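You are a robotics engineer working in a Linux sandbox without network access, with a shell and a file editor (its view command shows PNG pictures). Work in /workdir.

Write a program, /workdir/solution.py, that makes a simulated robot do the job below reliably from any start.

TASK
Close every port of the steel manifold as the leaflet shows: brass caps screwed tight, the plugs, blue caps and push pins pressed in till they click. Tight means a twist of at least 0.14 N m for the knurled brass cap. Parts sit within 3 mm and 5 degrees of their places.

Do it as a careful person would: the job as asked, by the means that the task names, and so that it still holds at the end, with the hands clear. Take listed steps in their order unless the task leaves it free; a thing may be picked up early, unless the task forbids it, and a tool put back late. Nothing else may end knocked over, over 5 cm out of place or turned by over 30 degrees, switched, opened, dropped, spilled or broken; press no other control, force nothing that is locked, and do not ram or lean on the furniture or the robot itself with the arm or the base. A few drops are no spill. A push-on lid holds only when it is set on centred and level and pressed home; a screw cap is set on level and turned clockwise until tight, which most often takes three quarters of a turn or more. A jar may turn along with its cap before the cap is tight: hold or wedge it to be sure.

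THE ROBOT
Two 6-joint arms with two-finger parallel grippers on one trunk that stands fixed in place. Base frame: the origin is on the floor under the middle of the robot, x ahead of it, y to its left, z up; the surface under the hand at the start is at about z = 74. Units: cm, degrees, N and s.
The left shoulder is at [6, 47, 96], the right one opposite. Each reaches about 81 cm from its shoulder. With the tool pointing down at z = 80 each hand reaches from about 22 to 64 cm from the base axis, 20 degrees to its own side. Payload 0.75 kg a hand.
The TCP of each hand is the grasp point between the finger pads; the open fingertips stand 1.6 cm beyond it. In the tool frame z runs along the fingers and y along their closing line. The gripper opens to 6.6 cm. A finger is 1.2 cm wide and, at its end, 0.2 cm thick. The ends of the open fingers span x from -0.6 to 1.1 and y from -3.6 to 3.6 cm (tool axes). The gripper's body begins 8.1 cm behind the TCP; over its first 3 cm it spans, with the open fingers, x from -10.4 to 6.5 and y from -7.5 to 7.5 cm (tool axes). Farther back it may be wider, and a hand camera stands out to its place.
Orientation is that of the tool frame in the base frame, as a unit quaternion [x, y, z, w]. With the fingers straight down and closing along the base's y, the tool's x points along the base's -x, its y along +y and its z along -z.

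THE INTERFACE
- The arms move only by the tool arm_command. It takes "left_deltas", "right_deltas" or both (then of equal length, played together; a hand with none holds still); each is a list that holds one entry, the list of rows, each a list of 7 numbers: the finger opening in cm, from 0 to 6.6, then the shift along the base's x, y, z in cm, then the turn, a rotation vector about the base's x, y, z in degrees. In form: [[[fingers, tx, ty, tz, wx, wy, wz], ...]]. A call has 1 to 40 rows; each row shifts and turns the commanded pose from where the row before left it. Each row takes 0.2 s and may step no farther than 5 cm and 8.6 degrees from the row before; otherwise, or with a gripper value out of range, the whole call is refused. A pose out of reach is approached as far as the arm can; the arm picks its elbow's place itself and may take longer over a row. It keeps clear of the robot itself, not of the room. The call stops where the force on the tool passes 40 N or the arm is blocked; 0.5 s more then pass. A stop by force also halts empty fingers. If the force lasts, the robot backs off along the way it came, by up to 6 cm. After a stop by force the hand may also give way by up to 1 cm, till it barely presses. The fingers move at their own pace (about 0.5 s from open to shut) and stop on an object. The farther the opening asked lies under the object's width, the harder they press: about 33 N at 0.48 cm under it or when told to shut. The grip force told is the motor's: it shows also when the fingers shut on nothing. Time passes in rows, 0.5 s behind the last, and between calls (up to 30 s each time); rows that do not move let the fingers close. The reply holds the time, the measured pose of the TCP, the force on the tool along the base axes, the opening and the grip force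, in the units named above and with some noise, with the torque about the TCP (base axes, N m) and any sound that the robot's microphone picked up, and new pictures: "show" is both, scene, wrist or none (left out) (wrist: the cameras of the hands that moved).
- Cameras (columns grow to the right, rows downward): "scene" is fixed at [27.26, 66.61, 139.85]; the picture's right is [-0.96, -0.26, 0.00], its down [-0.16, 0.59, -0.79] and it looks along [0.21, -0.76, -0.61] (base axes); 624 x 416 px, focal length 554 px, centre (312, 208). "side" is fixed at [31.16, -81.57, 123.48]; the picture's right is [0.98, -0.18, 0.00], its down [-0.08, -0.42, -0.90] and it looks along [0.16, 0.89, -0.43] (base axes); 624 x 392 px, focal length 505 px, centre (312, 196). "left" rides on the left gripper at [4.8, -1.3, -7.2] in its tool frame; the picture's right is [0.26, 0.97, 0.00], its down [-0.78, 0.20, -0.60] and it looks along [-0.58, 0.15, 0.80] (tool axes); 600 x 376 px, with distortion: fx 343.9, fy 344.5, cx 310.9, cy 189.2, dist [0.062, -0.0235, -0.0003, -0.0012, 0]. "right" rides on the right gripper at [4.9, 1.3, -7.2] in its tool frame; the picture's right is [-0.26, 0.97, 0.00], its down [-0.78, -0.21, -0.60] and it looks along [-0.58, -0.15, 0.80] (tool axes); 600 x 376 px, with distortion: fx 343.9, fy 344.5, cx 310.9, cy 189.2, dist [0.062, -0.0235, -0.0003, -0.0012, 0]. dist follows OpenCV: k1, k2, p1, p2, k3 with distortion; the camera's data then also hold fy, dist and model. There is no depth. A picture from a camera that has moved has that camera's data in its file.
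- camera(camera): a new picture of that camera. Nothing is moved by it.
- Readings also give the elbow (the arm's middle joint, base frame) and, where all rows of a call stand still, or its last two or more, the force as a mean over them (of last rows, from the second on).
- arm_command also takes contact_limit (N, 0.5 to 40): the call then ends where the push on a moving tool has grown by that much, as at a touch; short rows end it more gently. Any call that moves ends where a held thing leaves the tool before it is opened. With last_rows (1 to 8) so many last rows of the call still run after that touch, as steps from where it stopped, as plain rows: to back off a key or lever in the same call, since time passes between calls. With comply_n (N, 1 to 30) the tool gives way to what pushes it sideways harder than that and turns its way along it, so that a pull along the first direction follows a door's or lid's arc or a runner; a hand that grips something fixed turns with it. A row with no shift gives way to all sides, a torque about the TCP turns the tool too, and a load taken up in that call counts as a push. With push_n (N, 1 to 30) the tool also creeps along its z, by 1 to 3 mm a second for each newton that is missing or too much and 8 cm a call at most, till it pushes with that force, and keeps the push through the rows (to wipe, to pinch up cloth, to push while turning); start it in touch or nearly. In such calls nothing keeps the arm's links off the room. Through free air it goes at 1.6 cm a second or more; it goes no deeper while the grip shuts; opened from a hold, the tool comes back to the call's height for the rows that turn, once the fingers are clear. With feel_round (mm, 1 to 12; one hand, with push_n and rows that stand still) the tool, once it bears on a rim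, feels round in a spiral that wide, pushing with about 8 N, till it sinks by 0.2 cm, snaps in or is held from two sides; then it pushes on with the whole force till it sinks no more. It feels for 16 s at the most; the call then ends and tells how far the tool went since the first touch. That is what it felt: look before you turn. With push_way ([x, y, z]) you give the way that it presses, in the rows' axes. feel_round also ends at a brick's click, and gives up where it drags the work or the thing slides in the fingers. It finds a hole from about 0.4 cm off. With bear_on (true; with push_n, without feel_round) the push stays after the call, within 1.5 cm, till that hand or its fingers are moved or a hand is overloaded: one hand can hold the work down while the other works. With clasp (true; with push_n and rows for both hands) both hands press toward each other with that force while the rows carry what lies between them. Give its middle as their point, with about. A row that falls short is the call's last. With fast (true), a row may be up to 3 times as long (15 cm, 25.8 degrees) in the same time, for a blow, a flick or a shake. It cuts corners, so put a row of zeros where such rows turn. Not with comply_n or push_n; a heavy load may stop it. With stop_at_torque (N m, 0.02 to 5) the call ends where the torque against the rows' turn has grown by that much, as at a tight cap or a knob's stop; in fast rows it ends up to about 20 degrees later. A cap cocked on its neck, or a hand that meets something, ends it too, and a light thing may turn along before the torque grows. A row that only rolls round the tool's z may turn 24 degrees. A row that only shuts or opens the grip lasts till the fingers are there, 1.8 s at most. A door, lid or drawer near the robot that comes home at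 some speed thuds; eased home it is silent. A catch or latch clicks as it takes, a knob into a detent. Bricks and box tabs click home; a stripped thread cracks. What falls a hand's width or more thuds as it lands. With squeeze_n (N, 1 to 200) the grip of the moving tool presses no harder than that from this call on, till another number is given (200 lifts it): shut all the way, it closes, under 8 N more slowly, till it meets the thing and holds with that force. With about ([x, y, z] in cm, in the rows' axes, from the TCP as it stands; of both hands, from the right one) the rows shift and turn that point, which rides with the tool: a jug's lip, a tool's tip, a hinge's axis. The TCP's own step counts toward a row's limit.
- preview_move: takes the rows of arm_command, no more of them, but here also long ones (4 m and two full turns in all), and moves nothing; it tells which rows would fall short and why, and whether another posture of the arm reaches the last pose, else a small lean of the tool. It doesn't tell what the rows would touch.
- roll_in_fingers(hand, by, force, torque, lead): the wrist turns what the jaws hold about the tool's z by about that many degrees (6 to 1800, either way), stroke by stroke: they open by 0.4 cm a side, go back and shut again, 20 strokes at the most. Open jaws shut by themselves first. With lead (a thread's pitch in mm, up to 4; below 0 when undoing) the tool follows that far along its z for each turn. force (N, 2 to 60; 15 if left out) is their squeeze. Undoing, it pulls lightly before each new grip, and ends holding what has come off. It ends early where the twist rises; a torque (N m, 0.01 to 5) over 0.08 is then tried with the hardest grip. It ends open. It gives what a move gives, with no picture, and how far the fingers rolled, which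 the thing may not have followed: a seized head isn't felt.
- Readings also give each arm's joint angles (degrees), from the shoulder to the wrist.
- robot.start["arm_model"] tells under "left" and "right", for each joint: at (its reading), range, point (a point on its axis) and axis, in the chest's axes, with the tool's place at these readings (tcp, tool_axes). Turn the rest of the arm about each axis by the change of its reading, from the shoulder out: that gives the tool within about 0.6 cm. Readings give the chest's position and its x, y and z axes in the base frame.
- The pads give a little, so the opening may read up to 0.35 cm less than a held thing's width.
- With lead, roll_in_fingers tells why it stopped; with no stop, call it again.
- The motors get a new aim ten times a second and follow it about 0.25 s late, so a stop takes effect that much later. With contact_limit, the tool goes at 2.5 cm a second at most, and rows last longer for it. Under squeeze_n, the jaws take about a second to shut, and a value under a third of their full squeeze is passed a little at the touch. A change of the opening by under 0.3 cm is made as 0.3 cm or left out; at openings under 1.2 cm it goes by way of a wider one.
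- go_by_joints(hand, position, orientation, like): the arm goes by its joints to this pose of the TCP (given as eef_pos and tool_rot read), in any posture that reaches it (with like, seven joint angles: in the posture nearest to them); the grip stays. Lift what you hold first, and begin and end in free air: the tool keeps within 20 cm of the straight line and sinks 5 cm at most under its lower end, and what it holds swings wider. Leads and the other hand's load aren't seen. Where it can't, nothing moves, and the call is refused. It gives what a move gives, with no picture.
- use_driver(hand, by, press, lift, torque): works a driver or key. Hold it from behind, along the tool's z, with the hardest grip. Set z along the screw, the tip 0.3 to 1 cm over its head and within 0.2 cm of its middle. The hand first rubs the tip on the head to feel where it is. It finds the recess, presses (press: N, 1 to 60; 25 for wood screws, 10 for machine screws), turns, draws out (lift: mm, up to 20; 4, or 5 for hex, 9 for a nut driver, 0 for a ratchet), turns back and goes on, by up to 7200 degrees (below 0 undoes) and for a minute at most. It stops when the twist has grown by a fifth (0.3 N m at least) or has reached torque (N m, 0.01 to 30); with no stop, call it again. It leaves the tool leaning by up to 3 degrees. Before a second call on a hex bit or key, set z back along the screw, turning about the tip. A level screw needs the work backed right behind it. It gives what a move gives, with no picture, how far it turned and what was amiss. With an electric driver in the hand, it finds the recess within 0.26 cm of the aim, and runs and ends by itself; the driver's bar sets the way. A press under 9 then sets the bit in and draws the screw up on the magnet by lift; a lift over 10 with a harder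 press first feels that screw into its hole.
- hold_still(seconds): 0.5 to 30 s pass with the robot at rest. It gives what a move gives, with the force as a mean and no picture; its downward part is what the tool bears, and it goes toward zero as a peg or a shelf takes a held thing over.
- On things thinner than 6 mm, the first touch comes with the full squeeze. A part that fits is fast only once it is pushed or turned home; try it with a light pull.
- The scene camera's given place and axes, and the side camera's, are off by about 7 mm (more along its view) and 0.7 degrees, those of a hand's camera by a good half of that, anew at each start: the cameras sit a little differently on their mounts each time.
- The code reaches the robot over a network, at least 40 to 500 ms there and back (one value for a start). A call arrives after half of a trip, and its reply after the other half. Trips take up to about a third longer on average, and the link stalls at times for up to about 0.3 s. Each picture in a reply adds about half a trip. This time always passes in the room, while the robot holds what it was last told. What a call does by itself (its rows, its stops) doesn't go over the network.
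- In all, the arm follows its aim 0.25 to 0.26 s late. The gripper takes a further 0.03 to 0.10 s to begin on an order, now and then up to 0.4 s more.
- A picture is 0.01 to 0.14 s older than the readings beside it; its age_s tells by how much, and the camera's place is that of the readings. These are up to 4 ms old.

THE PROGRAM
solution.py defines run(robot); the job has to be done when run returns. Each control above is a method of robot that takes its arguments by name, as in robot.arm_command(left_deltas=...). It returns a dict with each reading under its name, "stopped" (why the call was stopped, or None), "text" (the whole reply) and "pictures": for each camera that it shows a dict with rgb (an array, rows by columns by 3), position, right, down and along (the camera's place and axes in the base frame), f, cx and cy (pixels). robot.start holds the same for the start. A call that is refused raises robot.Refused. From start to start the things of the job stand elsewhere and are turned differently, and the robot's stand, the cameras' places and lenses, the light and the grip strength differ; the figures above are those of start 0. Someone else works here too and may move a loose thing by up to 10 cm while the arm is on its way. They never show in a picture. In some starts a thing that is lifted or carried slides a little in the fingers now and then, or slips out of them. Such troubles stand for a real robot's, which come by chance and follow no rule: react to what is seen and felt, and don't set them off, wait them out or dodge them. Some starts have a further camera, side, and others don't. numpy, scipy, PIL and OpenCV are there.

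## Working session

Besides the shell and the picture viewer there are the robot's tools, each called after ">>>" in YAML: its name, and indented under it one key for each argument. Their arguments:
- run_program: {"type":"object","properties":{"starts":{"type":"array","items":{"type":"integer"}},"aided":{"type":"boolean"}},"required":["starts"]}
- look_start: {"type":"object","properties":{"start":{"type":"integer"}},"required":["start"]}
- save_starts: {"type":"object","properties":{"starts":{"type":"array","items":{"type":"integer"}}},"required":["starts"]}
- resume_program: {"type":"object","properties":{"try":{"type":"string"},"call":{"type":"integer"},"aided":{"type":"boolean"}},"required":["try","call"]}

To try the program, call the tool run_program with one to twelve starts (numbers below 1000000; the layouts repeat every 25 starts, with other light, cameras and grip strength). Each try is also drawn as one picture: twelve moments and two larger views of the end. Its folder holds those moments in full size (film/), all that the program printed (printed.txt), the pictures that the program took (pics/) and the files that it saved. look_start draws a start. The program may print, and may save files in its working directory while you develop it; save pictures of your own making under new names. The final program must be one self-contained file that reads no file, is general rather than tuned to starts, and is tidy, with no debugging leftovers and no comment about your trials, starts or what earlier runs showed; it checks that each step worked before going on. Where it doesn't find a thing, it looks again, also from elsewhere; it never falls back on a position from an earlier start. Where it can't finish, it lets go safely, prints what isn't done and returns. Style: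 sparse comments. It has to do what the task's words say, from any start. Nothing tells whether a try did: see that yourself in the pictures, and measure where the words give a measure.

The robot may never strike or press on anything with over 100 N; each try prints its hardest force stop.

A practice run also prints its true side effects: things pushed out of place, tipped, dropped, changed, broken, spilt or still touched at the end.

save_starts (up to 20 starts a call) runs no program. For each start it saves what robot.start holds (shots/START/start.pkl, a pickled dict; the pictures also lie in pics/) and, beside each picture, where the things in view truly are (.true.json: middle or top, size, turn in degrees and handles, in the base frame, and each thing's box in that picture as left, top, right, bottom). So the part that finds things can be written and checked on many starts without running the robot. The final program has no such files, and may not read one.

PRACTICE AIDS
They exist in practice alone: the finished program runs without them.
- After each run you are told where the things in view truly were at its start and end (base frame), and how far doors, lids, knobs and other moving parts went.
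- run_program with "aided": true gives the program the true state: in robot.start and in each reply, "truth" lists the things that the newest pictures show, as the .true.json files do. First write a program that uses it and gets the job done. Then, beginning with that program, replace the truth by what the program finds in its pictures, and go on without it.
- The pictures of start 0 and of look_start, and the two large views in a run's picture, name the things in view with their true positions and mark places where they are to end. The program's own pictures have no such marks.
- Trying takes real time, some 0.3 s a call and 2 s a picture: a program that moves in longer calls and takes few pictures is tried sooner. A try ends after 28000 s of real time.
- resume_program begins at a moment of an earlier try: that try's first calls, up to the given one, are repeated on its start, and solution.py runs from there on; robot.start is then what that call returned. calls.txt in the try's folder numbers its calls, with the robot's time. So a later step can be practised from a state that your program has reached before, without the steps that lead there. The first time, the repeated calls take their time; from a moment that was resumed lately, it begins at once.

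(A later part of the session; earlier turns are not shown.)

>>> run_program:
  starts: [205,219,220,223,224,235]
  aided: true

```text
start 205: the program ran to its end; ended at 2204 s after 931 calls; force stops 0; side effects: none; picture: runs/033_start205/film.png
truly, at the start (base frame, cm): valve face cover middle [55.8, 24.7, 74.7], turned -88.0 degrees; large port plug middle [63.2, -14.4, 75.3], turned -77.0 degrees; large port plug middle [62.8, -29.3, 75.3], turned -94.0 degrees; small port plug middle [53.6, -17.0, 75.3], turned -68.0 degrees; small port plug middle [42.7, -24.9, 75.3], turned -128.0 degrees; small port plug middle [55.1, -31.4, 75.3], turned -100.0 degrees; thread cap middle [45.2, -9.2, 74.8], turned -71.0 degrees; thread cap middle [49.7, -29.6, 74.8], turned -90.0 degrees; knurled brass cap middle [44.3, 21.1, 74.9], turned -114.0 degrees; knurled brass cap middle [48.6, 26.6, 74.9], turned -54.0 degrees; push pin middle [71.5, 26.4, 76.2], turned -89.0 degrees; push pin middle [71.6, 22.0, 76.2], turned -89.0 degrees; steel manifold middle [55.7, 1.0, 77.3], turned -90.0 degrees; push pin holder middle [71.5, 24.2, 75.3], turned -89.0 degrees
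truly, at the end (base frame, cm): valve face cover middle [55.8, 24.7, 74.7], turned -88.0 degrees; large port plug middle [63.2, -14.4, 75.3], turned -77.0 degrees; large port plug middle [62.8, -29.3, 75.3], turned -94.0 degrees; small port plug middle [53.6, -17.0, 75.3], turned -68.0 degrees; small port plug middle [42.7, -24.9, 75.3], turned -128.0 degrees; small port plug middle [55.1, -31.4, 75.3], turned -100.0 degrees; thread cap middle [45.2, -9.2, 74.8], turned -71.0 degrees; thread cap middle [49.7, -29.6, 74.8], turned -90.0 degrees; knurled brass cap middle [52.5, -8.6, 80.2], turned 129.0 degrees; knurled brass cap middle [52.5, 10.6, 80.2], turned -23.0 degrees; push pin middle [71.5, 26.4, 76.2], turned -89.0 degrees; push pin middle [71.6, 22.0, 76.2], turned -89.0 degrees
[787] found 0.9 [33.  4. 74.] 0
[931] doubts []
calls 931 cpu 150

start 219: the program ran to its end; ended at 1458 s after 730 calls; force stops 0; side effects: none; picture: runs/033_start219/film.png
truly, at the start (base frame, cm): valve face cover middle [54.9, 18.8, 74.7], turned -113.0 degrees; large port plug middle [70.5, -19.6, 75.3], turned -54.0 degrees; large port plug middle [62.6, -19.7, 75.3], turned -54.0 degrees; small port plug middle [51.1, -18.9, 75.3], turned -58.0 degrees; small port plug middle [55.9, -25.2, 75.3], turned -61.0 degrees; small port plug middle [56.7, -32.6, 75.3], turned -87.0 degrees; thread cap middle [39.9, -17.5, 74.8], turned -82.0 degrees; thread cap middle [45.4, -22.6, 74.8], turned -58.0 degrees; knurled brass cap middle [37.3, 13.3, 74.9], turned -83.0 degrees; knurled brass cap middle [48.2, 28.9, 74.9], turned -70.0 degrees; push pin middle [66.6, 21.3, 76.2], turned -91.0 degrees; push pin middle [66.5, 16.9, 76.2], turned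 -91.0 degrees; steel manifold middle [55.7, 1.0, 77.3], turned -90.0 degrees; push pin holder middle [66.6, 19.1, 75.3], turned -91.0 degrees
truly, at the end (base frame, cm): valve face cover middle [54.9, 18.8, 74.7], turned -113.0 degrees; large port plug middle [70.5, -19.6, 75.3], turned -54.0 degrees; large port plug middle [62.6, -19.7, 75.3], turned -54.0 degrees; small port plug middle [51.1, -18.9, 75.3], turned -58.0 degrees; small port plug middle [55.9, -25.2, 75.3], turned -61.0 degrees; small port plug middle [56.7, -32.6, 75.3], turned -87.0 degrees; thread cap middle [39.9, -17.5, 74.8], turned -82.0 degrees; thread cap middle [45.4, -22.6, 74.8], turned -58.0 degrees; knurled brass cap middle [52.5, -8.6, 80.2], turned 157.0 degrees; knurled brass cap middle [52.5, 10.6, 80.2], turned -28.0 degrees; push pin middle [66.6, 21.3, 76.2], turned -91.0 degrees; push pin middle [66.5, 16.9, 76.2], turned -91.0 degrees
[587] found 0.91 [46. -3. 74.] 0
[730] doubts []
calls 730 cpu 83

start 220: the program ran to its end; ended at 1750 s after 724 calls; force stops 0; side effects: none; picture: runs/033_start220/film.png
truly, at the start (base frame, cm): valve face cover middle [56.2, 21.6, 74.7], turned -120.0 degrees; large port plug middle [63.7, -16.1, 75.3], turned -61.0 degrees; large port plug middle [64.4, -22.6, 75.3], turned -81.0 degrees; small port plug middle [56.0, -15.1, 75.3], turned -88.0 degrees; small port plug middle [52.8, -24.5, 75.3], turned -77.0 degrees; small port plug middle [49.4, -29.7, 75.3], turned -97.0 degrees; thread cap middle [46.7, -8.2, 74.8], turned -90.0 degrees; thread cap middle [51.5, -17.7, 74.8], turned -116.0 degrees; knurled brass cap middle [46.0, 12.9, 74.9], turned -53.0 degrees; knurled brass cap middle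 [45.6, 20.0, 74.9], turned -62.0 degrees; push pin middle [67.5, 26.7, 76.2], turned -105.0 degrees; push pin middle [66.3, 22.4, 76.2], turned -105.0 degrees; steel manifold middle [55.7, 1.0, 77.3], turned -90.0 degrees
truly, at the end (base frame, cm): valve face cover middle [56.2, 21.6, 74.7], turned -120.0 degrees; large port plug middle [63.7, -16.1, 75.3], turned -61.0 degrees; large port plug middle [64.4, -22.6, 75.3], turned -81.0 degrees; small port plug middle [56.0, -15.1, 75.3], turned -88.0 degrees; small port plug middle [52.8, -24.5, 75.3], turned -77.0 degrees; small port plug middle [49.4, -29.7, 75.3], turned -97.0 degrees; thread cap middle [46.7, -8.2, 74.8], turned -90.0 degrees; thread cap middle [51.5, -17.7, 74.8], turned -116.0 degrees; knurled brass cap middle [52.5, -8.6, 80.2], turned -115.0 degrees; knurled brass cap middle [52.5, 10.6, 80.2], turned 40.0 degrees; push pin middle [67.5, 26.7, 76.2], turned -105.0 degrees; push pin middle [66.3, 22.4, 76.2], turned -105.0 degrees
[581] found 0.92 [43. -3. 74.] 0
[724] doubts []
calls 724 cpu 93

start 223: the program ran to its end; ended at 2030 s after 913 calls; force stops 0; side effects: none; picture: runs/033_start223/film.png
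truly, at the start (base frame, cm): valve face cover middle [56.9, 23.5, 74.7], turned -83.0 degrees; large port plug middle [63.9, -15.6, 75.3], turned -82.0 degrees; large port plug middle [64.3, -26.2, 75.3], turned -92.0 degrees; small port plug middle [49.7, -15.1, 75.3], turned -87.0 degrees; small port plug middle [63.6, -20.5, 75.3], turned -106.0 degrees; small port plug middle [58.0, -24.3, 75.3], turned -110.0 degrees; thread cap middle [41.0, -16.7, 74.8], turned -102.0 degrees; thread cap middle [47.9, -21.9, 74.8], turned -121.0 degrees; knurled brass cap middle [46.1, 21.7, 74.9], turned -62.0 degrees; knurled brass cap middle [37.9, 26.7, 74.9], turned -52.0 degrees; push pin middle [64.9, 29.2, 76.2], turned -104.0 degrees; push pin middle [63.9, 24.9, 76.2], turned -104.0 degrees; steel manifold middle [55.7, 1.0, 77.3], turned -90.0 degrees
truly, at the end (base frame, cm): valve face cover middle [56.9, 23.5, 74.7], turned -83.0 degrees; large port plug middle [63.9, -15.6, 75.3], turned -82.0 degrees; large port plug middle [64.3, -26.2, 75.3], turned -92.0 degrees; small port plug middle [49.7, -15.1, 75.3], turned -87.0 degrees; small port plug middle [63.6, -20.5, 75.3], turned -106.0 degrees; small port plug middle [58.0, -24.3, 75.3], turned -110.0 degrees; thread cap middle [41.0, -16.7, 74.8], turned -102.0 degrees; thread cap middle [47.9, -21.9, 74.8], turned -121.0 degrees; knurled brass cap middle [52.5, 10.6, 80.2], turned -106.0 degrees; knurled brass cap middle [52.5, -8.6, 80.2], turned -13.0 degrees; push pin middle [64.9, 29.2, 76.2], turned -104.0 degrees; push pin middle [63.9, 24.9, 76.2], turned -104.0 degrees; push pin holder middle [64.4, 27.1, 75.3], turned -104.0 degrees
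[770] found 0.92 [46. -3. 74.] 0
[913] doubts []
calls 913 cpu 131

start 224: the program ran to its end; ended at 2148 s after 893 calls; force stops 0; side effects: none; picture: runs/033_start224/film.png
truly, at the start (base frame, cm): valve face cover middle [52.1, 26.4, 74.7], turned -66.0 degrees; large port plug middle [64.5, -16.3, 75.3], turned -86.0 degrees; large port plug middle [66.4, -21.6, 75.3], turned -56.0 degrees; small port plug middle [52.1, -19.0, 75.3], turned -78.0 degrees; small port plug middle [47.3, -17.3, 75.3], turned -95.0 degrees; small port plug middle [49.7, -23.3, 75.3], turned -79.0 degrees; thread cap middle [41.3, -11.6, 74.8], turned -73.0 degrees; thread cap middle [35.1, -11.0, 74.8], turned -62.0 degrees; knurled brass cap middle [44.7, 12.9, 74.9], turned -105.0 degrees; knurled brass cap middle [40.6, 19.0, 74.9], turned -66.0 degrees; push pin middle [66.3, 25.1, 76.2], turned -99.0 degrees; push pin middle [65.6, 20.7, 76.2], turned -99.0 degrees; steel manifold middle [55.7, 1.0, 77.3], turned -90.0 degrees; push pin holder middle [66.0, 22.9, 75.3], turned -99.0 degrees
truly, at the end (base frame, cm): valve face cover middle [52.1, 26.4, 74.7], turned -66.0 degrees; large port plug middle [64.5, -16.3, 75.3], turned -86.0 degrees; large port plug middle [66.4, -21.6, 75.3], turned -56.0 degrees; small port plug middle [52.1, -19.0, 75.3], turned -78.0 degrees; small port plug middle [47.3, -17.3, 75.3], turned -95.0 degrees; small port plug middle [49.7, -23.3, 75.3], turned -79.0 degrees; thread cap middle [43.1, -6.8, 74.8], turned -66.0 degrees; thread cap middle [35.1, -11.0, 74.8], turned -62.0 degrees; knurled brass cap middle [52.5, 10.6, 80.2], turned -54.0 degrees; knurled brass cap middle [52.5, -8.6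, 80.2], turned -130.0 degrees; push pin middle [66.3, 25.1, 76.2], turned -99.0 degrees; push pin middle [65.6, 20.7, 76.2], turned -99.0 degrees
[749] found 0.92 [39.  3. 74.] 0
[893] doubts []
calls 893 cpu 149

start 235: the program ran to its end; ended at 1966 s after 937 calls; force stops 0; side effects: none; picture: runs/033_start235/film.png
truly, at the start (base frame, cm): valve face cover middle [52.9, 11.8, 74.7], turned -54.0 degrees; large port plug middle [68.8, -27.3, 75.3], turned -66.0 degrees; large port plug middle [61.6, -27.8, 75.3], turned -75.0 degrees; small port plug middle [69.2, -16.6, 75.3], turned -123.0 degrees; small port plug middle [64.0, -37.8, 75.3], turned -91.0 degrees; small port plug middle [55.2, -42.3, 75.3], turned -58.0 degrees; thread cap middle [37.7, -24.6, 74.8], turned -61.0 degrees; thread cap middle [47.2, -31.2, 74.8], turned -60.0 degrees; knurled brass cap middle [38.5, -1.5, 74.9], turned -114.0 degrees; knurled brass cap middle [55.3, 21.1, 74.9], turned -112.0 degrees; push pin middle [65.1, 19.1, 76.2], turned -72.0 degrees; push pin middle [66.5, 15.0, 76.2], turned -72.0 degrees; steel manifold middle [55.7, -9.0, 77.3], turned -90.0 degrees; push pin holder middle [65.8, 17.1, 75.3], turned -72.0 degrees
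truly, at the end (base frame, cm): valve face cover middle [52.9, 11.8, 74.7], turned -54.0 degrees; large port plug middle [68.8, -27.3, 75.3], turned -66.0 degrees; large port plug middle [61.6, -27.8, 75.3], turned -75.0 degrees; small port plug middle [69.2, -16.6, 75.3], turned -123.0 degrees; small port plug middle [64.0, -37.8, 75.3], turned -91.0 degrees; small port plug middle [55.2, -42.3, 75.3], turned -58.0 degrees; thread cap middle [37.7, -24.6, 74.8], turned -61.0 degrees; thread cap middle [47.2, -31.2, 74.8], turned -60.0 degrees; knurled brass cap middle [52.5, 0.6, 80.2], turned -54.0 degrees; knurled brass cap middle [52.5, -18.6, 80.2], turned -40.0 degrees; push pin middle [65.1, 19.1, 76.2], turned -72.0 degrees; push pin middle [66.5, 15.0, 76.2], turned -72.0 degrees
[794] found 0.92 [28. -6. 74.] 0
[937] doubts []
calls 937 cpu 128
```

```bash
cd /workdir; ls; ls dev tmp; wc -l dev/*.py; cat dev/mk
```

```text
dev
dev_018
dev_023
pics
runs
shots
solution.py
start0
tmp
dev:
base.py
cal.py
cam.py
e1.py
e2.py
e3.py
e4.py
e5.py
e6.py
e7.py
e8.py
hook.py
k2_.py
k_.py
kin.py
kin2.py
mk
old
p1.py
p2.py
p3.py
p4.py
p5.py
state.py
t1.py
x.py
x1.py
x2.py
x3.py
x4.py

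tmp:
1.png
2.png
a.png
at.py
b.png
ba.pkl
ba.py
bo.py
c.py
ck.py
cl.py
cov.py
cur.py
dt.py
dt2.py
ed.py
ex.py
f.py
fg.py
fg2.py
ins
j.py
k.py
k2.py
lay.py
lg.py
m.py
nook.py
nook2.py
o.py
o1.txt
o2.txt
pl.py
prof.py
q.py
rp.py
sd
st.py
sur.py
sv.py
sz.py
tr.py
tr2.py
v.py
z.py
    22 dev/base.py
    26 dev/cal.py
    19 dev/cam.py
    29 dev/e1.py
    19 dev/e2.py
    56 dev/e3.py
    47 dev/e4.py
    10 dev/e5.py
    14 dev/e6.py
    26 dev/e7.py
    31 dev/e8.py
    48 dev/hook.py
    15 dev/k2_.py
    22 dev/k_.py
    34 dev/kin.py
    16 dev/kin2.py
   332 dev/p1.py
   470 dev/p2.py
   158 dev/p3.py
   377 dev/p4.py
   464 dev/p5.py
    14 dev/state.py
     9 dev/t1.py
   113 dev/x.py
     6 dev/x1.py
    50 dev/x2.py
    32 dev/x3.py
    33 dev/x4.py
  2492 total
#!/bin/bash
cd /workdir/dev; cat "$@" hook.py > ../solution.py
```

```bash
cd /workdir; cat dev/p1.py
```

```text
"""Closes every port of the steel manifold, in the order of its leaflet.

Units are cm, degrees and N. The hand cameras are tied to the fingers by the fingers' outline
and to the room by the manifold's edges; a Kalman filter learns from these how far each arm
truly is from its readings.
"""
from copy import copy
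from functools import lru_cache
from itertools import product

import cv2
import numpy as np
from scipy.spatial import ConvexHull
from scipy.spatial.transform import Rotation

UP = np.array([0.0, 0.0, 1.0])
HANDS = ("left", "right")


class Trouble(Exception):
    """A step did not work."""


# ---------------------------------------------------------------- geometry

def vec(*values):
    return np.array(values, float)


def norm(v):
    return float(np.linalg.norm(v))


def unit(v):
    return v / np.maximum(np.linalg.norm(v, axis=-1, keepdims=True), 1e-9)


def wrap(angle, period=360.0):
    return (angle + period / 2) % period - period / 2


def turn(v):
    return cv2.Rodrigues(np.radians(np.asarray(v, float)))[0]


def turn_of(R):
    return Rotation.from_matrix(R).as_rotvec(degrees=True)


def rx(a):
    return turn((a, 0, 0))


def ry(a):
    return turn((0, a, 0))


def rz(a):
    return turn((0, 0, a))


def heading(v):
    return float(np.degrees(np.arctan2(v[1], v[0])))


def lean(way, tilt, roll=0.0):
    """Fingers down, leaning by tilt toward the heading way, closing line rolled off the level."""
    return rz(way) @ rx(roll) @ ry(-tilt) @ np.diag([-1.0, 1.0, -1.0])


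def slope(f, x, step=1e-3):
    base = f(x)
    return base, np.stack([(f(x + step * e) - base) / step for e in np.eye(len(x))], -1)


def segment(a, b, count, ends=(0.0, 1.0)):
    a, b = np.asarray(a, float), np.asarray(b, float)
    s = ends[0] + (ends[1] - ends[0]) * (np.arange(count) + 0.5) / count
    return a + s[:, None] * (b - a), np.tile(unit(b - a), (count, 1))


def circle(centre, radius, count):
    a = np.arange(count) * 2 * np.pi / count
    return (np.asarray(centre, float) + radius * np.c_[np.cos(a), np.sin(a), 0 * a],
            np.c_[-np.sin(a), np.cos(a), 0 * a])


def edge_set(pieces):
    """Joins (points, tangents, sign) pieces; the sign tells which side is brighter, 0 either."""
    return (np.concatenate([p[0] for p in pieces]), np.concatenate([p[1] for p in pieces]),
            np.concatenate([np.full(len(p[0]), p[2]) for p in pieces]))


def corners(xs, ys, zs):
    return np.array([(x, y, z) for x in xs for y in ys for z in zs], float)


def lathe(*rings):
    """The corners of a round convex body, from (height, radius) pairs."""
    return np.concatenate([circle((0, 0, z), radius, 36)[0] for z, radius in rings])


# ---------------------------------------------------------------- the things

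# The manifold's frame: origin in the middle of its top, x toward the leaflet.
HALF_DEPTH, HALF_LENGTH, THICKNESS = 6.25, 12.0, 4.5
PLATE = vec(3.0, 0.0, 0.39)


def manifold_edges():
    pieces = []

    def outline(points, sign):
        for a, b in zip(points, points[1:] + points[:1]):
            pieces.append((*segment(a, b, int(norm(np.subtract(a, b)) / 0.4)), sign))

    def level(x, depth, length, z):
        return [(x - depth, -length, z), (x + depth, -length, z), (x + depth, length, z), (x - depth, length, z)]

    outline(level(0, 6.254, 12.0, 0), 1)
    outline(level(PLATE[0], 1.993, 3.09, PLATE[2]), 0)
    outline([(-6.27, 7.515, -3.11), (-6.27, -7.515, -3.11), (-6.27, -7.515, -1.495), (-6.27, 7.515, -1.495)], 1)
    for y in (-3.6, 0.0, 3.6):
        pieces.append((*circle((-3.2, y, 0), 0.816, 20), 0))
    for side in (-1, 1):
        pieces.append((*circle((3.005, side * 9.805, 0), 1.26, 28), 0))
        pieces.append((*circle((2.98, side * 2.2, PLATE[2]), 0.398, 12), -1))
    return edge_set(pieces)


MANIFOLD_EDGES = manifold_edges()


class Kind:
    """A kind of part.

    bodies are convex and stand about its foot; tint is the colour mix that shows it. It is gripped
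    across width, the fingertips low over its foot. Fallen, it lies at one of the tilts in rests,
    and is gripped at the height waist.
    """

    def __init__(self, name, bodies, tint, width, low, waist, rests):
        self.name, self.bodies, self.tint = name, bodies, np.array(tint, np.float32)
        self.width, self.low, self.waist, self.rests = width, low, waist, rests
        self.points = np.concatenate(bodies)
        self.girth, self.height = 2 * self.points[:, 1].max(), self.points[:, 2].max()
        self.radius = np.linalg.norm(self.points[:, :2], axis=1).max()
        self.oblong = self.radius > 3


def cap(radius, height, bevel):
    return [lathe((0, radius), (height - bevel, radius), (height, radius - bevel))]


def plug(base, flange, knob):
    return [lathe((0, base - 0.15), (0.15, base), (1.1, base)), lathe((1.1, flange), (1.32, flange)),
            lathe((1.32, knob), (2.49, knob), (2.56, knob - 0.07))]


BRASS = Kind("brass cap", cap(1.245, 1.84, 0.15), (1, 0, -1), 2.46, 0.45, 0.92, (0, 90, 180))
BLUE = Kind("blue cap", cap(1.19, 1.7, 0.1), (0, -1, 1), 2.38, 0.45, 0.9, (0, 90, 180))
RED = Kind("red plug", plug(1.165, 1.55, 0.75), (1, -1, 0), 1.5, 1.68, 1.21, (0, 68, 124, 180))
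YELLOW = Kind("yellow plug", plug(0.71, 1.095, 0.58), (1, 0, -1), 1.16, 1.62, 1.21, (0, 68, 114, 180))
PIN = Kind("push pin", [lathe((-1.9, 0.2), (-1.68, 0.4), (0, 0.4))] + cap(0.705, 1.15, 0.08),
           ((0.1, 0.7, -0.35), (0.1, -0.7, -0.35), (0.1, 0, 0.7)), 1.35, 0.35, 0.55, (80, 90, 180))
COVER = Kind("cover", [corners((-3.45, 3.45), (-2.35, 2.35), (0, 1.4))], (0, -1, 0), 4.7, 0.35, 0.7, (0, 90, 180))
HOLDER = Kind("pin holder", [corners((-4.5, 4.5), (-2, 2), (0, 2.6))], (1, 0, -1), 4.0, 1.0, 1.3, (0,))


class Part:
    """A part and its pose (t, R)."""

    def __init__(self, kind, t, R=np.eye(3)):
        self.kind, self.t, self.R = kind, np.array(t, float), R

    @property
    def middle(self):
        return self.t + self.kind.waist * self.R[:, 2]

    @property
    def tilt(self):
        return float(np.degrees(np.arccos(np.clip(self.R[2, 2], -1, 1))))

    def bodies(self):
        return [self.t + body @ self.R.T for body in self.kind.bodies]

    def within(self, t, R):
        return Part(self.kind, R.T @ (self.t - t), R.T @ self.R)

    def carried(self, t, R):
        return Part(self.kind, t + R @ self.t, R @ self.R)


def resting(kind, spot, R):
    """A part with the turn R that touches the level of a spot from above."""
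    return Part(kind, spot - np.r_[kind.waist * R[:2, 2], (kind.points @ R[2]).min()], R)


class Port:
    """A place on the manifold: the part as it sits there, and how far it sinks from its first touch."""

    def __init__(self, name, kind, x, y, seat, depth):
        self.name, self.kind, self.depth = name, kind, depth
        self.swing = 45.0 * (kind is BRASS)
        self.seat = Part(kind, (x, y, seat), rz(90))
        self.stud = []
        if kind in (BRASS, BLUE):
            self.stud = [vec(x, y, 0) + body for body in (lathe((0, 1.25), (0.7, 1.25)),
                                                          lathe((0.7, 0.9), (seat + depth, 0.9)))]


VALVE_FACE = Port("valve face", COVER, 3.0, 0.0, 0.0, 0.39)
STEPS = ([Port("M1", BRASS, -3.2, 9.6, 0.8, 1.2), Port("M2", BRASS, -3.2, -9.6, 0.8, 1.2)],
         [VALVE_FACE],
         [Port("right pin hole", PIN, 3.0, -2.2, 1.4, 1.9), Port("left pin hole", PIN, 3.0, 2.2, 1.4, 1.9)],
         [Port("X", BLUE, 3.0, 6.0, 0.8, 1.4), Port("Y", BLUE, 3.0, -6.0, 0.8, 1.4)],
         [Port("P", RED, 3.0, 9.8, -1.1, 1.1), Port("T", RED, 3.0, -9.8, -1.1, 1.1)],
         [Port("A", YELLOW, -3.2, 3.6, -1.1, 1.1), Port("L", YELLOW, -3.2, 0.0, -1.1, 1.1),
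          Port("B", YELLOW, -3.2, -3.6, -1.1, 1.1)])
PORTS = [port for step in STEPS for port in step]


# ---------------------------------------------------------------- the gripper

def finger_edges(width):
    pieces = []
    for side in (-1, 1):
        def at(x, out, z):
            return x, side * (width / 2 + out), z
        pieces += [(*segment(at(1.511, 1.817, -2), at(0.797, 0.338, 1.5), 24, (0, 0.95)), -side),
                   (*segment(at(0.75, -0.005, 1.754), at(-0.218, -0.005, 1.74), 8, (0.12, 0.85)), -side),
                   (*segment(at(-0.218, -0.005, 1.74), at(-1.93, 0.47, -3), 30, (0.03, 1)), -side)]
    return edge_set(pieces)


def finger_hulls(width):
    hulls = []
    for side in (-1, 1):
        def block(xs, outs, z):
            return corners(xs, [side * (width / 2 + out) for out in outs], [z])
        root = block((-2.0, 1.8), (0.35, 2.35), -3.2)
        hulls += [np.r_[block((-0.22, 0.75), (0, 0.24), 1.75), root],
                  np.r_[root, block((-2.5, 2.9), (0.2, 3.0), -3.7), block((-2.5, 3.0), (0.2, 3.4), -6.0)]]
    return hulls


@lru_cache(maxsize=64)
def gripper_points(hand, width):
    """Points that fill the gripper, in the tool's frame."""
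    def block(xs, ys, z):
        return corners(xs, ys, [z]).reshape(2, 2, 3)

    def solid(front, back, spacing):
        points = np.array([front, back])
        for axis in range(3):
            a, b = np.take(points, 0, axis), np.take(points, 1, axis)
            points = np.linspace(a, b, int(np.abs(b - a).max() / spacing) + 2, axis=axis)
        return points.reshape(-1, 3)

    def box(xs, ys, zs, spacing):
        return solid(block(xs, ys, zs[0]), block(xs, ys, zs[1]), spacing)

    eye = camera_mount(hand)[0][1]
    pieces = [box((-3.2, 3.2), (-7.5, 7.5), (-8.1, -11), 1.3), box((-4.5, 4.5), (-4.5, 4.5), (-11, -22), 2.5),
              box((4.3, 6.5), (eye - 1, eye + 1), (-7.05, -8.8), 0.8), box((-10.4, -6), (-2.5, 2.5), (-8, -13), 2)]
    for side in (-1, 1):
        tip, root, base, end = (block(xs, [side * (width / 2 + out) for out in outs], z) for xs, outs, z in (
            ((-0.22, 0.75), (0, 0.24), 1.75), ((-2, 1.8), (0.35, 2.35), -3.2), ((-2.5, 2.9), (0.2, 3), -3.7),
            ((-2.5, 3), (0.2, 3.4), -8.1)))
        pieces += [solid(tip, root, 0.7), solid(base, end, 1.1)]
    return np.concatenate(pieces)


def camera_mount(hand):
    side = 1 if hand == "right" else -1
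    along = unit(vec(-0.5765, -side * 0.1525, 0.8027))
    right = vec(-side * 0.256, 0.9667, 0)
    right = unit(right - right @ along * along)
    return vec(4.82, side * 1.28, -7.25), np.array([right, np.cross(along, right), along]).T


class Chain:
    """An arm's kinematics. Joints: swivel, shoulder, elbow, forearm roll, wrist pitch, tool roll."""

    CRANK = 11.23
    FLANGE = np.array([[0.0, 0, 1], [0, 1, 0], [-1, 0, 0]])

    def __init__(self, model, chest):
        points = np.array(model["point"], float)
        self.shoulder = points[1] + np.round(chest, 1)
        self.upper, self.fore = norm(points[3] - points[1]), norm(points[5] - points[3])
        self.hand = norm(model["tcp"] - points[5])

    def frames(self, q):
        swivel = rz(q[0])
        elbow = self.shoulder + self.upper * (swivel @ ry(q[1] + self.CRANK - 90))[:, 0]
        fore = swivel @ ry(q[1] + q[2] - 90)
        wrist = elbow + self.fore * fore[:, 0]
        hand = fore @ rx(q[3]) @ ry(q[4])
        axes = np.array([UP, swivel[:, 1], swivel[:, 1], fore[:, 0], hand[:, 1], hand[:, 0]])
        pivots = np.array([self.shoulder, self.shoulder, elbow, wrist, wrist, wrist])
        return wrist + self.hand * hand[:, 0], hand @ rx(q[5]) @ self.FLANGE, axes, pivots

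    def pose(self, q):
        return self.frames(q)[:2]

    def levers(self, q):
        """Each joint's torque (N m) for a newton along each axis at the TCP."""
        p, _, axes, pivots = self.frames(q)
        return np.cross(axes, p - pivots) / 100

    def wrist_distance(self, p, R):
        return norm(p - self.hand * R[:, 2] - self.shoulder)

    def joints(self, p, R):
        """The joints for a pose, or for the nearest one that leaves the elbow bent."""
        w = p - self.hand * R[:, 2] - self.shoulder
        a, b = self.upper, self.fore
        d = min(norm(w), 0.9945 * (a + b))
        rise = np.degrees(np.arctan2(w[2], norm(w[:2])) + np.arccos((a * a + d * d - b * b) / (2 * a * d)))
        bend = np.degrees(np.arccos((d * d - a * a - b * b) / (2 * a * b)))
        fore = rz(heading(w)) @ ry(bend - rise)
        z = fore.T @ R[:, 2]
        twist, pitch = np.degrees(np.arctan2(z[1], -z[2])), np.degrees(np.arccos(np.clip(z[0], -1, 1)))
        y = (fore @ rx(twist) @ ry(pitch)).T @ R[:, 1]
        return vec(heading(w), 90 - rise - self.CRANK, bend + self.CRANK, twist, pitch,
                   np.degrees(np.arctan2(y[2], y[1])))

    def way_to(self, p):
        return heading(np.asarray(p)[:2] - self.shoulder[:2])
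```

```bash
cd /workdir; cat dev/p2.py
```

```text
# ---------------------------------------------------------------- pictures

def sample(image, uv):
    uv = np.asarray(uv, np.float32)
    flat = uv.reshape(-1, uv.shape[-2], 2)
    out = cv2.remap(image, flat[..., 0], flat[..., 1], cv2.INTER_LINEAR, borderMode=cv2.BORDER_REPLICATE)
    return out.reshape(uv.shape[:-1] + image.shape[2:])


class View:
    """A picture with its lens and its camera's pose (t, R) in the room."""

    def __init__(self, picture):
        self.rgb = np.asarray(picture["rgb"], np.float32)
        self.grey = cv2.cvtColor(self.rgb, cv2.COLOR_RGB2GRAY)
        self.size = vec(*self.grey.shape[::-1])
        self.focal = vec(picture["f"], picture.get("fy", picture["f"]))
        self.centre = vec(picture["cx"], picture["cy"])
        self.dist = np.array(picture.get("dist", np.zeros(5)), float)
        self.t = np.array(picture["position"], float)
        self.R = np.array([picture["right"], picture["down"], picture["along"]], float).T
        self.hidden = np.zeros(self.grey.shape, bool)
        self.screens = []

    def pixels(self, c):
        depth = np.maximum(c[..., 2], 0.05)
        x, y = c[..., 0] / depth, c[..., 1] / depth
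        k1, k2, p1, p2, k3 = self.dist
        r = np.minimum(x * x + y * y, 2.0)
        gain = 1 + r * (k1 + r * (k2 + r * k3))
        xx, yy, xy = np.minimum(x * x, 2), np.minimum(y * y, 2), np.clip(x * y, -1, 1)
        return np.stack([x * gain + 2 * p1 * xy + p2 * (r + 2 * xx),
                         y * gain + p1 * (r + 2 * yy) + 2 * p2 * xy], -1) * self.focal + self.centre

    def local(self, points):
        return (np.asarray(points, float) - self.t) @ self.R

    def project(self, points):
        return self.pixels(self.local(points))

    def on_level(self, uv, z):
        ideal = (np.asarray(uv, float).reshape(-1, 1, 2) - self.centre) / self.focal
        ideal = cv2.undistortPoints(ideal, np.eye(3), self.dist).reshape(-1, 2)
        rays = np.c_[ideal, np.ones(len(ideal))] @ self.R.T
        return self.t + rays * ((z - self.t[2]) / np.minimum(rays[:, 2], -1e-3))[:, None]

    def shows(self, uv, border=3):
        return np.all((uv >= border) & (uv <= self.size - 1 - border), -1)

    def screen(self, hulls, grow=2):
        """Notes convex bodies (camera frame) that hide what lies behind them."""
        for hull in hulls:
            mask = self.silhouette([hull], grow)
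            if mask.any():
                self.hidden = self.hidden | mask
                self.screens = self.screens + [np.unique(ConvexHull(hull).equations.round(6), axis=0)]

    def behind(self, bodies):
        """This view with further screens, given in the room's frame."""
        view = copy(self)
        view.screen([self.local(body) for body in bodies])
        return view

    def sees(self, points, margin=0.07):
        """Which points (camera frame) are in the picture and behind no screen."""
        clear = self.shows(self.pixels(points)) & (points[:, 2] > 1.5)
        for planes in self.screens:
            rate = points @ planes[:, :3].T
            cut = (margin - planes[:, 3]) / np.where(np.abs(rate) < 1e-9, 1e-9, rate)
            enter = np.where(rate < 0, cut, 0).max(1)
            clear &= enter >= np.where(rate >= 0, cut, 1).min(1).clip(max=1)
        return clear

    def silhouette(self, hulls, grow=0):
        """The mask of convex bodies given by their corners in the camera's frame."""
        mask = np.zeros(self.grey.shape, np.uint8)
        for hull in hulls:
            if hull[:, 2].max() > 0.5:
                uv = np.clip(self.pixels(hull), -8000, 8000) * 8
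                cv2.fillConvexPoly(mask, cv2.convexHull(np.rint(uv).astype(np.int32)), 1, cv2.LINE_8, 3)
        return cv2.dilate(mask, np.ones((2 * grow + 1,) * 2, np.uint8)) > 0


def normals(view, points, tangents):
    uv = view.pixels(points)
    along = unit(view.pixels(points + 0.01 * tangents) - uv)
    return uv, along, np.c_[along[:, 1], -along[:, 0]]


def find_edges(view, image, points, tangents, sign, reach, least):
    """Looks across each model edge for the nearest strong step in the image."""
    uv, along, across = normals(view, points, tangents)
    s = np.arange(-reach - 1, reach + 1.01, 0.5)
    line = uv[:, None] + s[None, :, None] * across[:, None]
    profile = sum(sample(image, line + k * along[:, None]) for k in (-1, 0, 1)) / 3
    step = profile[:, 2:] - profile[:, :-2]
    if image.ndim == 3:
        step = np.linalg.norm(step, axis=-1)
    else:
        step = np.where(sign[:, None] == 0, np.abs(step), step * sign[:, None])
    s, rows = s[1:-1], np.arange(len(uv))
    k = np.argmax((step * np.exp(-0.5 * (s / reach) ** 2))[:, 1:-1], 1) + 1
    a, b, c = step[rows, k - 1], step[rows, k], step[rows, k + 1]
    shift = s[k] + 0.5 * np.clip(0.5 * (a - c) / np.minimum(a - 2 * b + c, -1e-6), -1, 1)
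    visible = view.sees(points)
    return visible, visible & (b > least) & (b >= a) & (b >= c), uv + across * shift[:, None], across


class Fit:
    """Fits an outline to a picture.

    outline(x) gives the edges in the thing's frame, place(x) that frame's (t, R) in the camera's.
    x has a prior of zero with the given covariance.
    """

    NOISE = 0.7

    def __init__(self, view, image, outline, place, covariance, reaches, start=None, least=5.0):
        prior = np.linalg.inv(covariance)
        x = np.zeros(len(prior)) if start is None else np.array(start, float)
        self.covariance, self.hits, self.share = covariance, 0, 0.0
        for reach in reaches:
            points, tangents, sign = outline(x)
            if not len(points):
                break
            t, R = place(x)
            visible, found, uv, across = find_edges(view, image, t + points @ R.T, tangents @ R.T, sign, reach, least)

            def misses(y):
                t, R = place(y)
                return np.sum((view.pixels(t + points[found] @ R.T) - uv[found]) * across[found], 1)

            scale = max(0.6, reach / 4)
            miss, J = slope(misses, x)
            move = np.zeros(len(x))
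            for k in range(8):
                weight = 1 / (1 + ((miss + J @ move) / (scale * (3 if k < 2 else 1))) ** 2) / self.NOISE ** 2
                information = prior + J.T @ (J * weight[:, None])
                move = -np.linalg.solve(information, prior @ x + J.T @ (weight * miss))
            x = x + move
            self.covariance = np.linalg.inv(information)
            self.hits = int(np.sum(np.abs(misses(x)) < 1.0))
            self.share = self.hits / max(int(visible.sum()), 1)
        self.x = x


def outline_of(view, bodies, t, R, spacing=3.0):
    """The edges of convex bodies that bound their joint silhouette, given their pose in the camera."""
    rims = []
    for body in bodies:
        uv = view.pixels(t + body @ R.T).astype(np.float32)
        order = cv2.convexHull(uv, returnPoints=False)[:, 0]
        order = np.r_[order, order[0]]
        rims.append((body[order], uv[order]))
    pieces = []
    for points, uv in rims:
        run = np.r_[0, np.cumsum(np.linalg.norm(np.diff(uv, axis=0), axis=1))]
        s = np.arange(0.5, run[-1], max(spacing, run[-1] / 150))
        k = np.searchsorted(run, s) - 1
        part = ((s - run[k]) / (run[k + 1] - run[k]))[:, None]
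        free = np.array([all(other is uv or cv2.pointPolygonTest(other, at, True) < -1.5 for _, other in rims)
                         for at in (uv[k] + part * (uv[k + 1] - uv[k])).tolist()], bool)
        sides = points[k + 1] - points[k]
        pieces.append(((points[k] + part * sides)[free], unit(sides)[free], -1))
    return edge_set(pieces)


def fit_part(view, part, shift, twist, reaches, axes=np.eye(3)):
    """The part as the picture shows it; shift and twist are its leeway along the given axes."""
    kind, middle = part.kind, part.kind.height / 2 * UP

    def moved(x):
        R = turn(axes @ x[3:]) @ part.R
        return Part(kind, part.t + axes @ x[:3] + (part.R - R) @ middle, R)

    def place(x):
        seen = moved(x).within(view.t, view.R)
        return seen.t, seen.R

    image, leeway = view.rgb @ kind.tint, np.r_[shift, twist]
    starts = [np.zeros(6)] + [side * 0.8 * leeway * np.eye(6)[k] for k in range(3) if shift[k] > 0.3 for side in (-1, 1)]
    fit = max((Fit(view, image, lambda x: outline_of(view, kind.bodies, *place(x)), place, np.diag(leeway ** 2), reaches, x)
               for x in starts), key=lambda fit: fit.hits * fit.share)
    return moved(fit.x), fit


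def greenness(rgb):
    return 3 * (rgb[..., 1] - (rgb[..., 0] + rgb[..., 2]) / 2) / (rgb.sum(-1) + 30)


def steel_map(view):
    """+1 for bare bright grey, -1 for the green mat, else 0."""
    rgb = cv2.GaussianBlur(view.rgb, (0, 0), 1.0)
    green, bright = greenness(rgb), rgb.max(-1)
    greenish = (green > 0.1) & (rgb[..., 1] >= bright)
    if greenish.mean() < 0.01:
        return np.zeros_like(green)
    mat = greenish & (green > 0.45 * np.median(green[greenish]))
    steel = ~mat & (bright > 0.8 * np.median(bright[mat])) & (rgb.min(-1) > 0.72 * bright)
    return (steel.astype(np.float32) - mat) * ~view.hidden


def search_manifold(views, centre, span, yaws, scales=(1.0,), cell=0.25):
    """The best (score, middle, yaw, scale) for a grey slab on the mat, seen from above."""
    axis = np.arange(-span - 16, span + 16, cell)
    grid = centre + np.stack(np.meshgrid(axis, axis, [0.0], indexing="ij"), -1)[:, :, 0]
    plan = np.zeros(grid.shape[:2], np.float32)
    for view in views:
        uv = view.project(grid)
        plan += sample(steel_map(view), uv) * (view.shows(uv, 0) & (view.local(grid)[..., 2] > 1)) / len(views)
    near = np.arange(-16, 16.01, cell)
    patch = np.stack(np.meshgrid(near, near, [0.0], indexing="ij"), -1)[:, :, 0]
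    best = (-np.inf,)
    for yaw in yaws:
        for scale in scales:
            local = np.abs(patch @ rz(yaw)) / scale
            out = np.maximum(local[..., 0] - HALF_DEPTH, local[..., 1] - HALF_LENGTH)
            inner, rim, ring = out < 0, (out < 0) & (out > -1.2), (out >= 0) & (out < 1.2)
            mould = 0.2 * inner / inner.sum() + 0.35 * rim / rim.sum() - 0.45 * ring / ring.sum()
            score = cv2.matchTemplate(plan, mould.astype(np.float32), cv2.TM_CCORR)
            i, j = np.unravel_index(np.argmax(score), score.shape)
            if score[i, j] > best[0]:
                best = (float(score[i, j]), grid[i + len(near) // 2, j + len(near) // 2], float(yaw), scale)
    return best


# ---------------------------------------------------------------- calibration

class Calibration:
    """Kalman filter over the manifold's pose and each arm's errors."""

    # Per arm: joint offsets, sag, base shift and turn, tool shift and turn, what is left over.
    SPREAD = np.r_[[1.0, 1.0, 1.0, 2.5, 2.0, 2.5], [0.4] * 3, [0.25] * 3, [0.3] * 3, [0.12] * 3, [0.3] * 3,
                   [0.03] * 3, [0.08] * 3]
    LEFT_OVER = slice(21, 27)

    def __init__(self):
        size = len(self.SPREAD)
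        self.part = {hand: slice(4 + k * size, 4 + (k + 1) * size) for k, hand in enumerate(HANDS)}
        self.x = np.zeros(4 + 2 * size)
        self.P = np.diag(np.r_[3.0, 3.0, 0.3, 5.0, self.SPREAD, self.SPREAD] ** 2)

    def manifold(self, x=None):
        x = self.x if x is None else x
        return x[:3], rz(x[3])

    def joint_offsets(self, arm):
        return self.x[self.part[arm.hand]][:6]

    def tool(self, arm, q, x=None):
        """Where the tool truly is at the joint readings q."""
        e = (self.x if x is None else x)[self.part[arm.hand]]
        load = arm.chain.levers(q)[:, 2]
        p, R = arm.chain.pose(q + e[:6] + vec(0, e[6] / 0.6, e[7] / 0.35, 0, e[8] / 0.2, 0) * load)
        base = turn(e[12:15])
        p, R = arm.chain.shoulder + base @ (p - arm.chain.shoulder) + e[9:12], base @ R
        return p + R @ e[15:18] + e[21:24], turn(e[24:27]) @ R @ turn(e[18:21])

    def seen_from(self, arm, x):
        """The manifold's pose in the hand camera's frame."""
        (p, R), (t, M) = self.tool(arm, arm.q, x), self.manifold(x)
        camera = R @ arm.mount[1]
        return camera.T @ (t - p - R @ arm.mount[0]), camera.T @ M

    def forget(self, hand, distance):
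        keep = np.exp(-distance / 12.0)
        rows = np.arange(len(self.x))[self.part[hand]][self.LEFT_OVER]
        self.x[rows] *= keep
        self.P[rows] *= keep
        self.P[:, rows] *= keep
        self.P[rows, rows] += (1 - keep ** 2) * self.SPREAD[self.LEFT_OVER] ** 2

    def loosen_manifold(self, shift):
        self.P[[0, 1, 3], [0, 1, 3]] += vec(shift, shift, 4 * shift) ** 2

    def observe(self, arm, view, reaches, guesses=(None,), least_share=0.5):
        """Fits the manifold in a hand camera's picture and learns from it."""
        t0, R0 = self.seen_from(arm, self.x)

        def place(z):
            return t0 + R0 @ z[:3], R0 @ turn(z[3:])

        def expected(x):
            t, R = self.seen_from(arm, x)
            return np.r_[R0.T @ (t - t0), turn_of(R0.T @ R)]

        H = slope(expected, self.x)[1]
        S = H @ self.P @ H.T
        fit = max((Fit(view, view.grey, lambda z: MANIFOLD_EDGES, place, S, reaches, guess) for guess in guesses),
                  key=lambda fit: fit.hits)
        say(2, 'manifold fit', fit.hits, round(fit.share, 2), fit.x)
        if fit.hits < 30 or fit.share < least_share:
            return False
        gain = self.P @ H.T @ np.linalg.inv(S)
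        for _ in range(3):
            self.x = self.x + gain @ (fit.x - expected(self.x))
        self.P = self.P - gain @ (S - fit.covariance) @ gain.T
        self.P = (self.P + self.P.T) / 2
        return True


# ---------------------------------------------------------------- an arm

class Arm:
    """One arm, moved by its true pose, with its joints' friction allowed for."""

    SLACK = vec(0.25, 0.9, 0.42, 0.05, 0.05, 0.2)
    STIFFNESS = vec(1.8, 4.0, 3.55, 0.6, 1.4, 0.35)

    def __init__(self, robot, hand, calibration):
        self.robot, self.hand, self.calibration = robot, hand, calibration
        self.chain = Chain(robot.start["arm_model"][hand], robot.start["chest position"])
        self.mount = camera_mount(hand)
        self.mirror = vec(1, 1 if hand == "left" else -1, 1)
        self.opening = 6.6
        self.sounds = ""
        self.held = self.grasp = self.q = None
        self.read(robot.start)
        self.aim = self.q - self.sag(self.q)

    def read(self, reply):
        name = self.hand + "_"
        R = Rotation.from_quat(reply[name + "tool_rot"]).as_matrix()
        p = np.array(reply[name + "eef_pos"], float)
        if self.q is not None:
            before = self.chain.pose(self.q)
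            self.calibration.forget(self.hand, norm(p - before[0]) + 0.2 * norm(turn_of(R @ before[1].T)) + 0.1)
        self.q = self.chain.joints(p, R)
        self.width = reply[name + "grip_width"]
        self.force = np.array(reply.get(name + "mean force", reply[name + "wrist_force"]), float)
        self.torque = np.array(reply[name + "torque"], float)
        self.stopped = reply.get("stopped")
        self.sounds += "".join(line for line in reply["text"].splitlines() if line.startswith("heard"))
        self.reply = reply

    def sag(self, q):
        return -vec(0, 1.85, 1.9, 0, 1.3, 0) * self.chain.levers(q)[:, 2]

    def pose(self):
        return self.calibration.tool(self, self.q)

    def joints_for(self, p, R, rounds=4):
        read_p, read_R = np.array(p, float), R
        for _ in range(rounds):
            q = self.chain.joints(read_p, read_R)
            (own_p, own_R), (true_p, true_R) = self.chain.pose(q), self.calibration.tool(self, q)
            read_p, read_R = own_p + p - true_p, R @ true_R.T @ own_R
        return self.chain.joints(read_p, read_R)

    def send(self, aims, still=1, **options):
        """Runs the joint aims as rows."""
        rows, (p, R) = [], self.chain.pose(self.aim)
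        for aim in aims:
            next_p, next_R = self.chain.pose(aim)
            shift, twist = next_p - p, turn_of(next_R @ R.T)
            count = int(max(norm(shift) / 4.8, norm(twist) / 8.3)) + 1
            rows += [[self.opening, *(shift / count), *(twist / count)]] * count
            p, R, self.aim = next_p, next_R, np.array(aim)
        rows += [[self.opening] + [0.0] * 6] * still
        rows = [[float(value) for value in row] for row in rows]
        while rows:
            now, rows = rows[:40], rows[40:]
            self.read(self.robot.arm_command(**{self.hand + "_deltas": [now]}, **options))
            if self.stopped:
                self.aim = self.q - self.sag(self.q)
                return False
        return True

    def follow(self, poses, load=None, still=1, **options):
        """Goes through true poses; load is the force that the tool is to put on what it touches."""
        start = q = self.q
        play = np.clip(self.aim + self.sag(q) - q, -self.SLACK, self.SLACK)
        aims, run = [], np.zeros(6)
        for p, R in poses:
            next_q = self.joints_for(p, R)
            step, q = next_q - q, next_q
            play = np.clip(play + 6 * step, -self.SLACK, self.SLACK)
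            run = np.where(run * step > 0, run + step, step)
            push = 0 if load is None else self.chain.levers(q) @ load / self.STIFFNESS
            aims.append(q - self.sag(q) + play + push)
        done = self.send(aims, still, **options)
        if done and load is None:
            rest = self.q - self.sag(self.q)
            dragged = (np.abs(run) > 0.3) & (np.abs(self.q - start) > 0.3)
            self.aim = np.where(dragged, rest + self.SLACK * np.sign(run),
                                np.clip(self.aim, rest - self.SLACK, rest + self.SLACK))
        return done

    def path(self, goals, step=3.0):
        poses, (p, R) = [], self.pose()
        for next_p, next_R in goals:
            twist = turn_of(next_R @ R.T)
            count = int(max(norm(next_p - p) / step, norm(twist) / (2.3 * step))) + 1
            poses += [(p + (next_p - p) * k / count, turn(twist * k / count) @ R) for k in range(1, count + 1)]
            p, R = next_p, next_R
        return poses

    def move(self, *goals, step=3.0, **options):
        if not self.follow(self.path(goals, step), **options):
            raise Trouble(f"the {self.hand} arm was stopped: {self.stopped}")

    def above(self, p, R, height, slant=1.0):
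        """A pose on a slanted way down to (p, R), along which no joint turns round."""
        side = slant * rz(self.chain.way_to(p))[:, 1]
        return p + height * (UP + 0.2 * side), turn(-1.5 * height * side) @ R

    def sink(self, p, R, heights, slant=1.0):
        for height in heights:
            self.move(self.above(p, R, height, slant), step=1.0, still=2)

    def ease(self, rise):
        """Takes the load off the tool and raises it."""
        p, R = self.pose()
        self.move((p, R), still=2)
        self.move((p + rise * UP, R), step=0.5, still=2)

    def twist(self, angle):
        """Rolls the wrist clockwise and gives the torque that this meets."""
        self.send([self.aim + vec(0, 0, 0, 0, 0, angle * k / 3) for k in (1, 2, 3)], still=2)
        return float(-self.torque @ self.pose()[1][:, 2])

    def grip(self, opening, **options):
        self.opening = opening
        self.send([], still=3, **options)

    def shut(self):
        self.grip(0.0)
        self.send([], still=4)

    def holds(self):
        return self.held is not None and self.grasp.least - 0.45 < self.width < self.grasp.width + 0.3

    def look(self):
        """A fresh picture of the hand camera, with the fingers masked."""
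        self.send([], still=1, show="wrist")
        view = View(self.reply["pictures"][self.hand])
        t, R = self.mount
        view.screen([(hull - t) @ R for hull in finger_hulls(self.width)], 4)
        self.locate(view)
        return view

    def locate(self, view):
        p, R = self.pose()
        view.t, view.R = p + R @ self.mount[0], R @ self.mount[1]

    def find_mount(self):
        """Finds the camera's true place on the gripper from the open fingers' outline."""
        view = self.look()
        view.screens = []
        t0, R0 = camera_mount(self.hand)
        edges = points, tangents, sign = finger_edges(self.width)
        across = normals(view, (points - t0) @ R0, tangents @ R0)[2] * sign[:, None]
        axis = np.arange(-1.0, 1.01, 0.09)
        shifts = np.stack(np.meshgrid(axis, axis, 1.4 * axis), -1).reshape(-1, 3)
        uv = view.pixels((points[None] - t0 - shifts[:, None]) @ R0)
        image = cv2.GaussianBlur(np.log(view.rgb[..., 1] + 20), (0, 0), 1.5)
        contrast = sample(image, uv + 3 * across) - sample(image, uv - 3 * across)
        start = np.r_[shifts[np.argmax(np.clip(contrast, -0.5, 0.5).sum(1))], 0, 0, 0]

        def place(x):
            R = R0 @ turn(x[3:])
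            return -R.T @ (t0 + x[:3]), R.T

        fit = Fit(view, np.ascontiguousarray(view.rgb[..., 1]), lambda x: edges, place,
                  np.diag(vec(0.3, 0.3, 0.45, 0.3, 0.3, 0.3) ** 2), (8, 5, 3, 2, 2), start)
        if fit.share > 0.7:
            self.mount = t0 + fit.x[:3], R0 @ turn(fit.x[3:])
        return fit.share > 0.7
```

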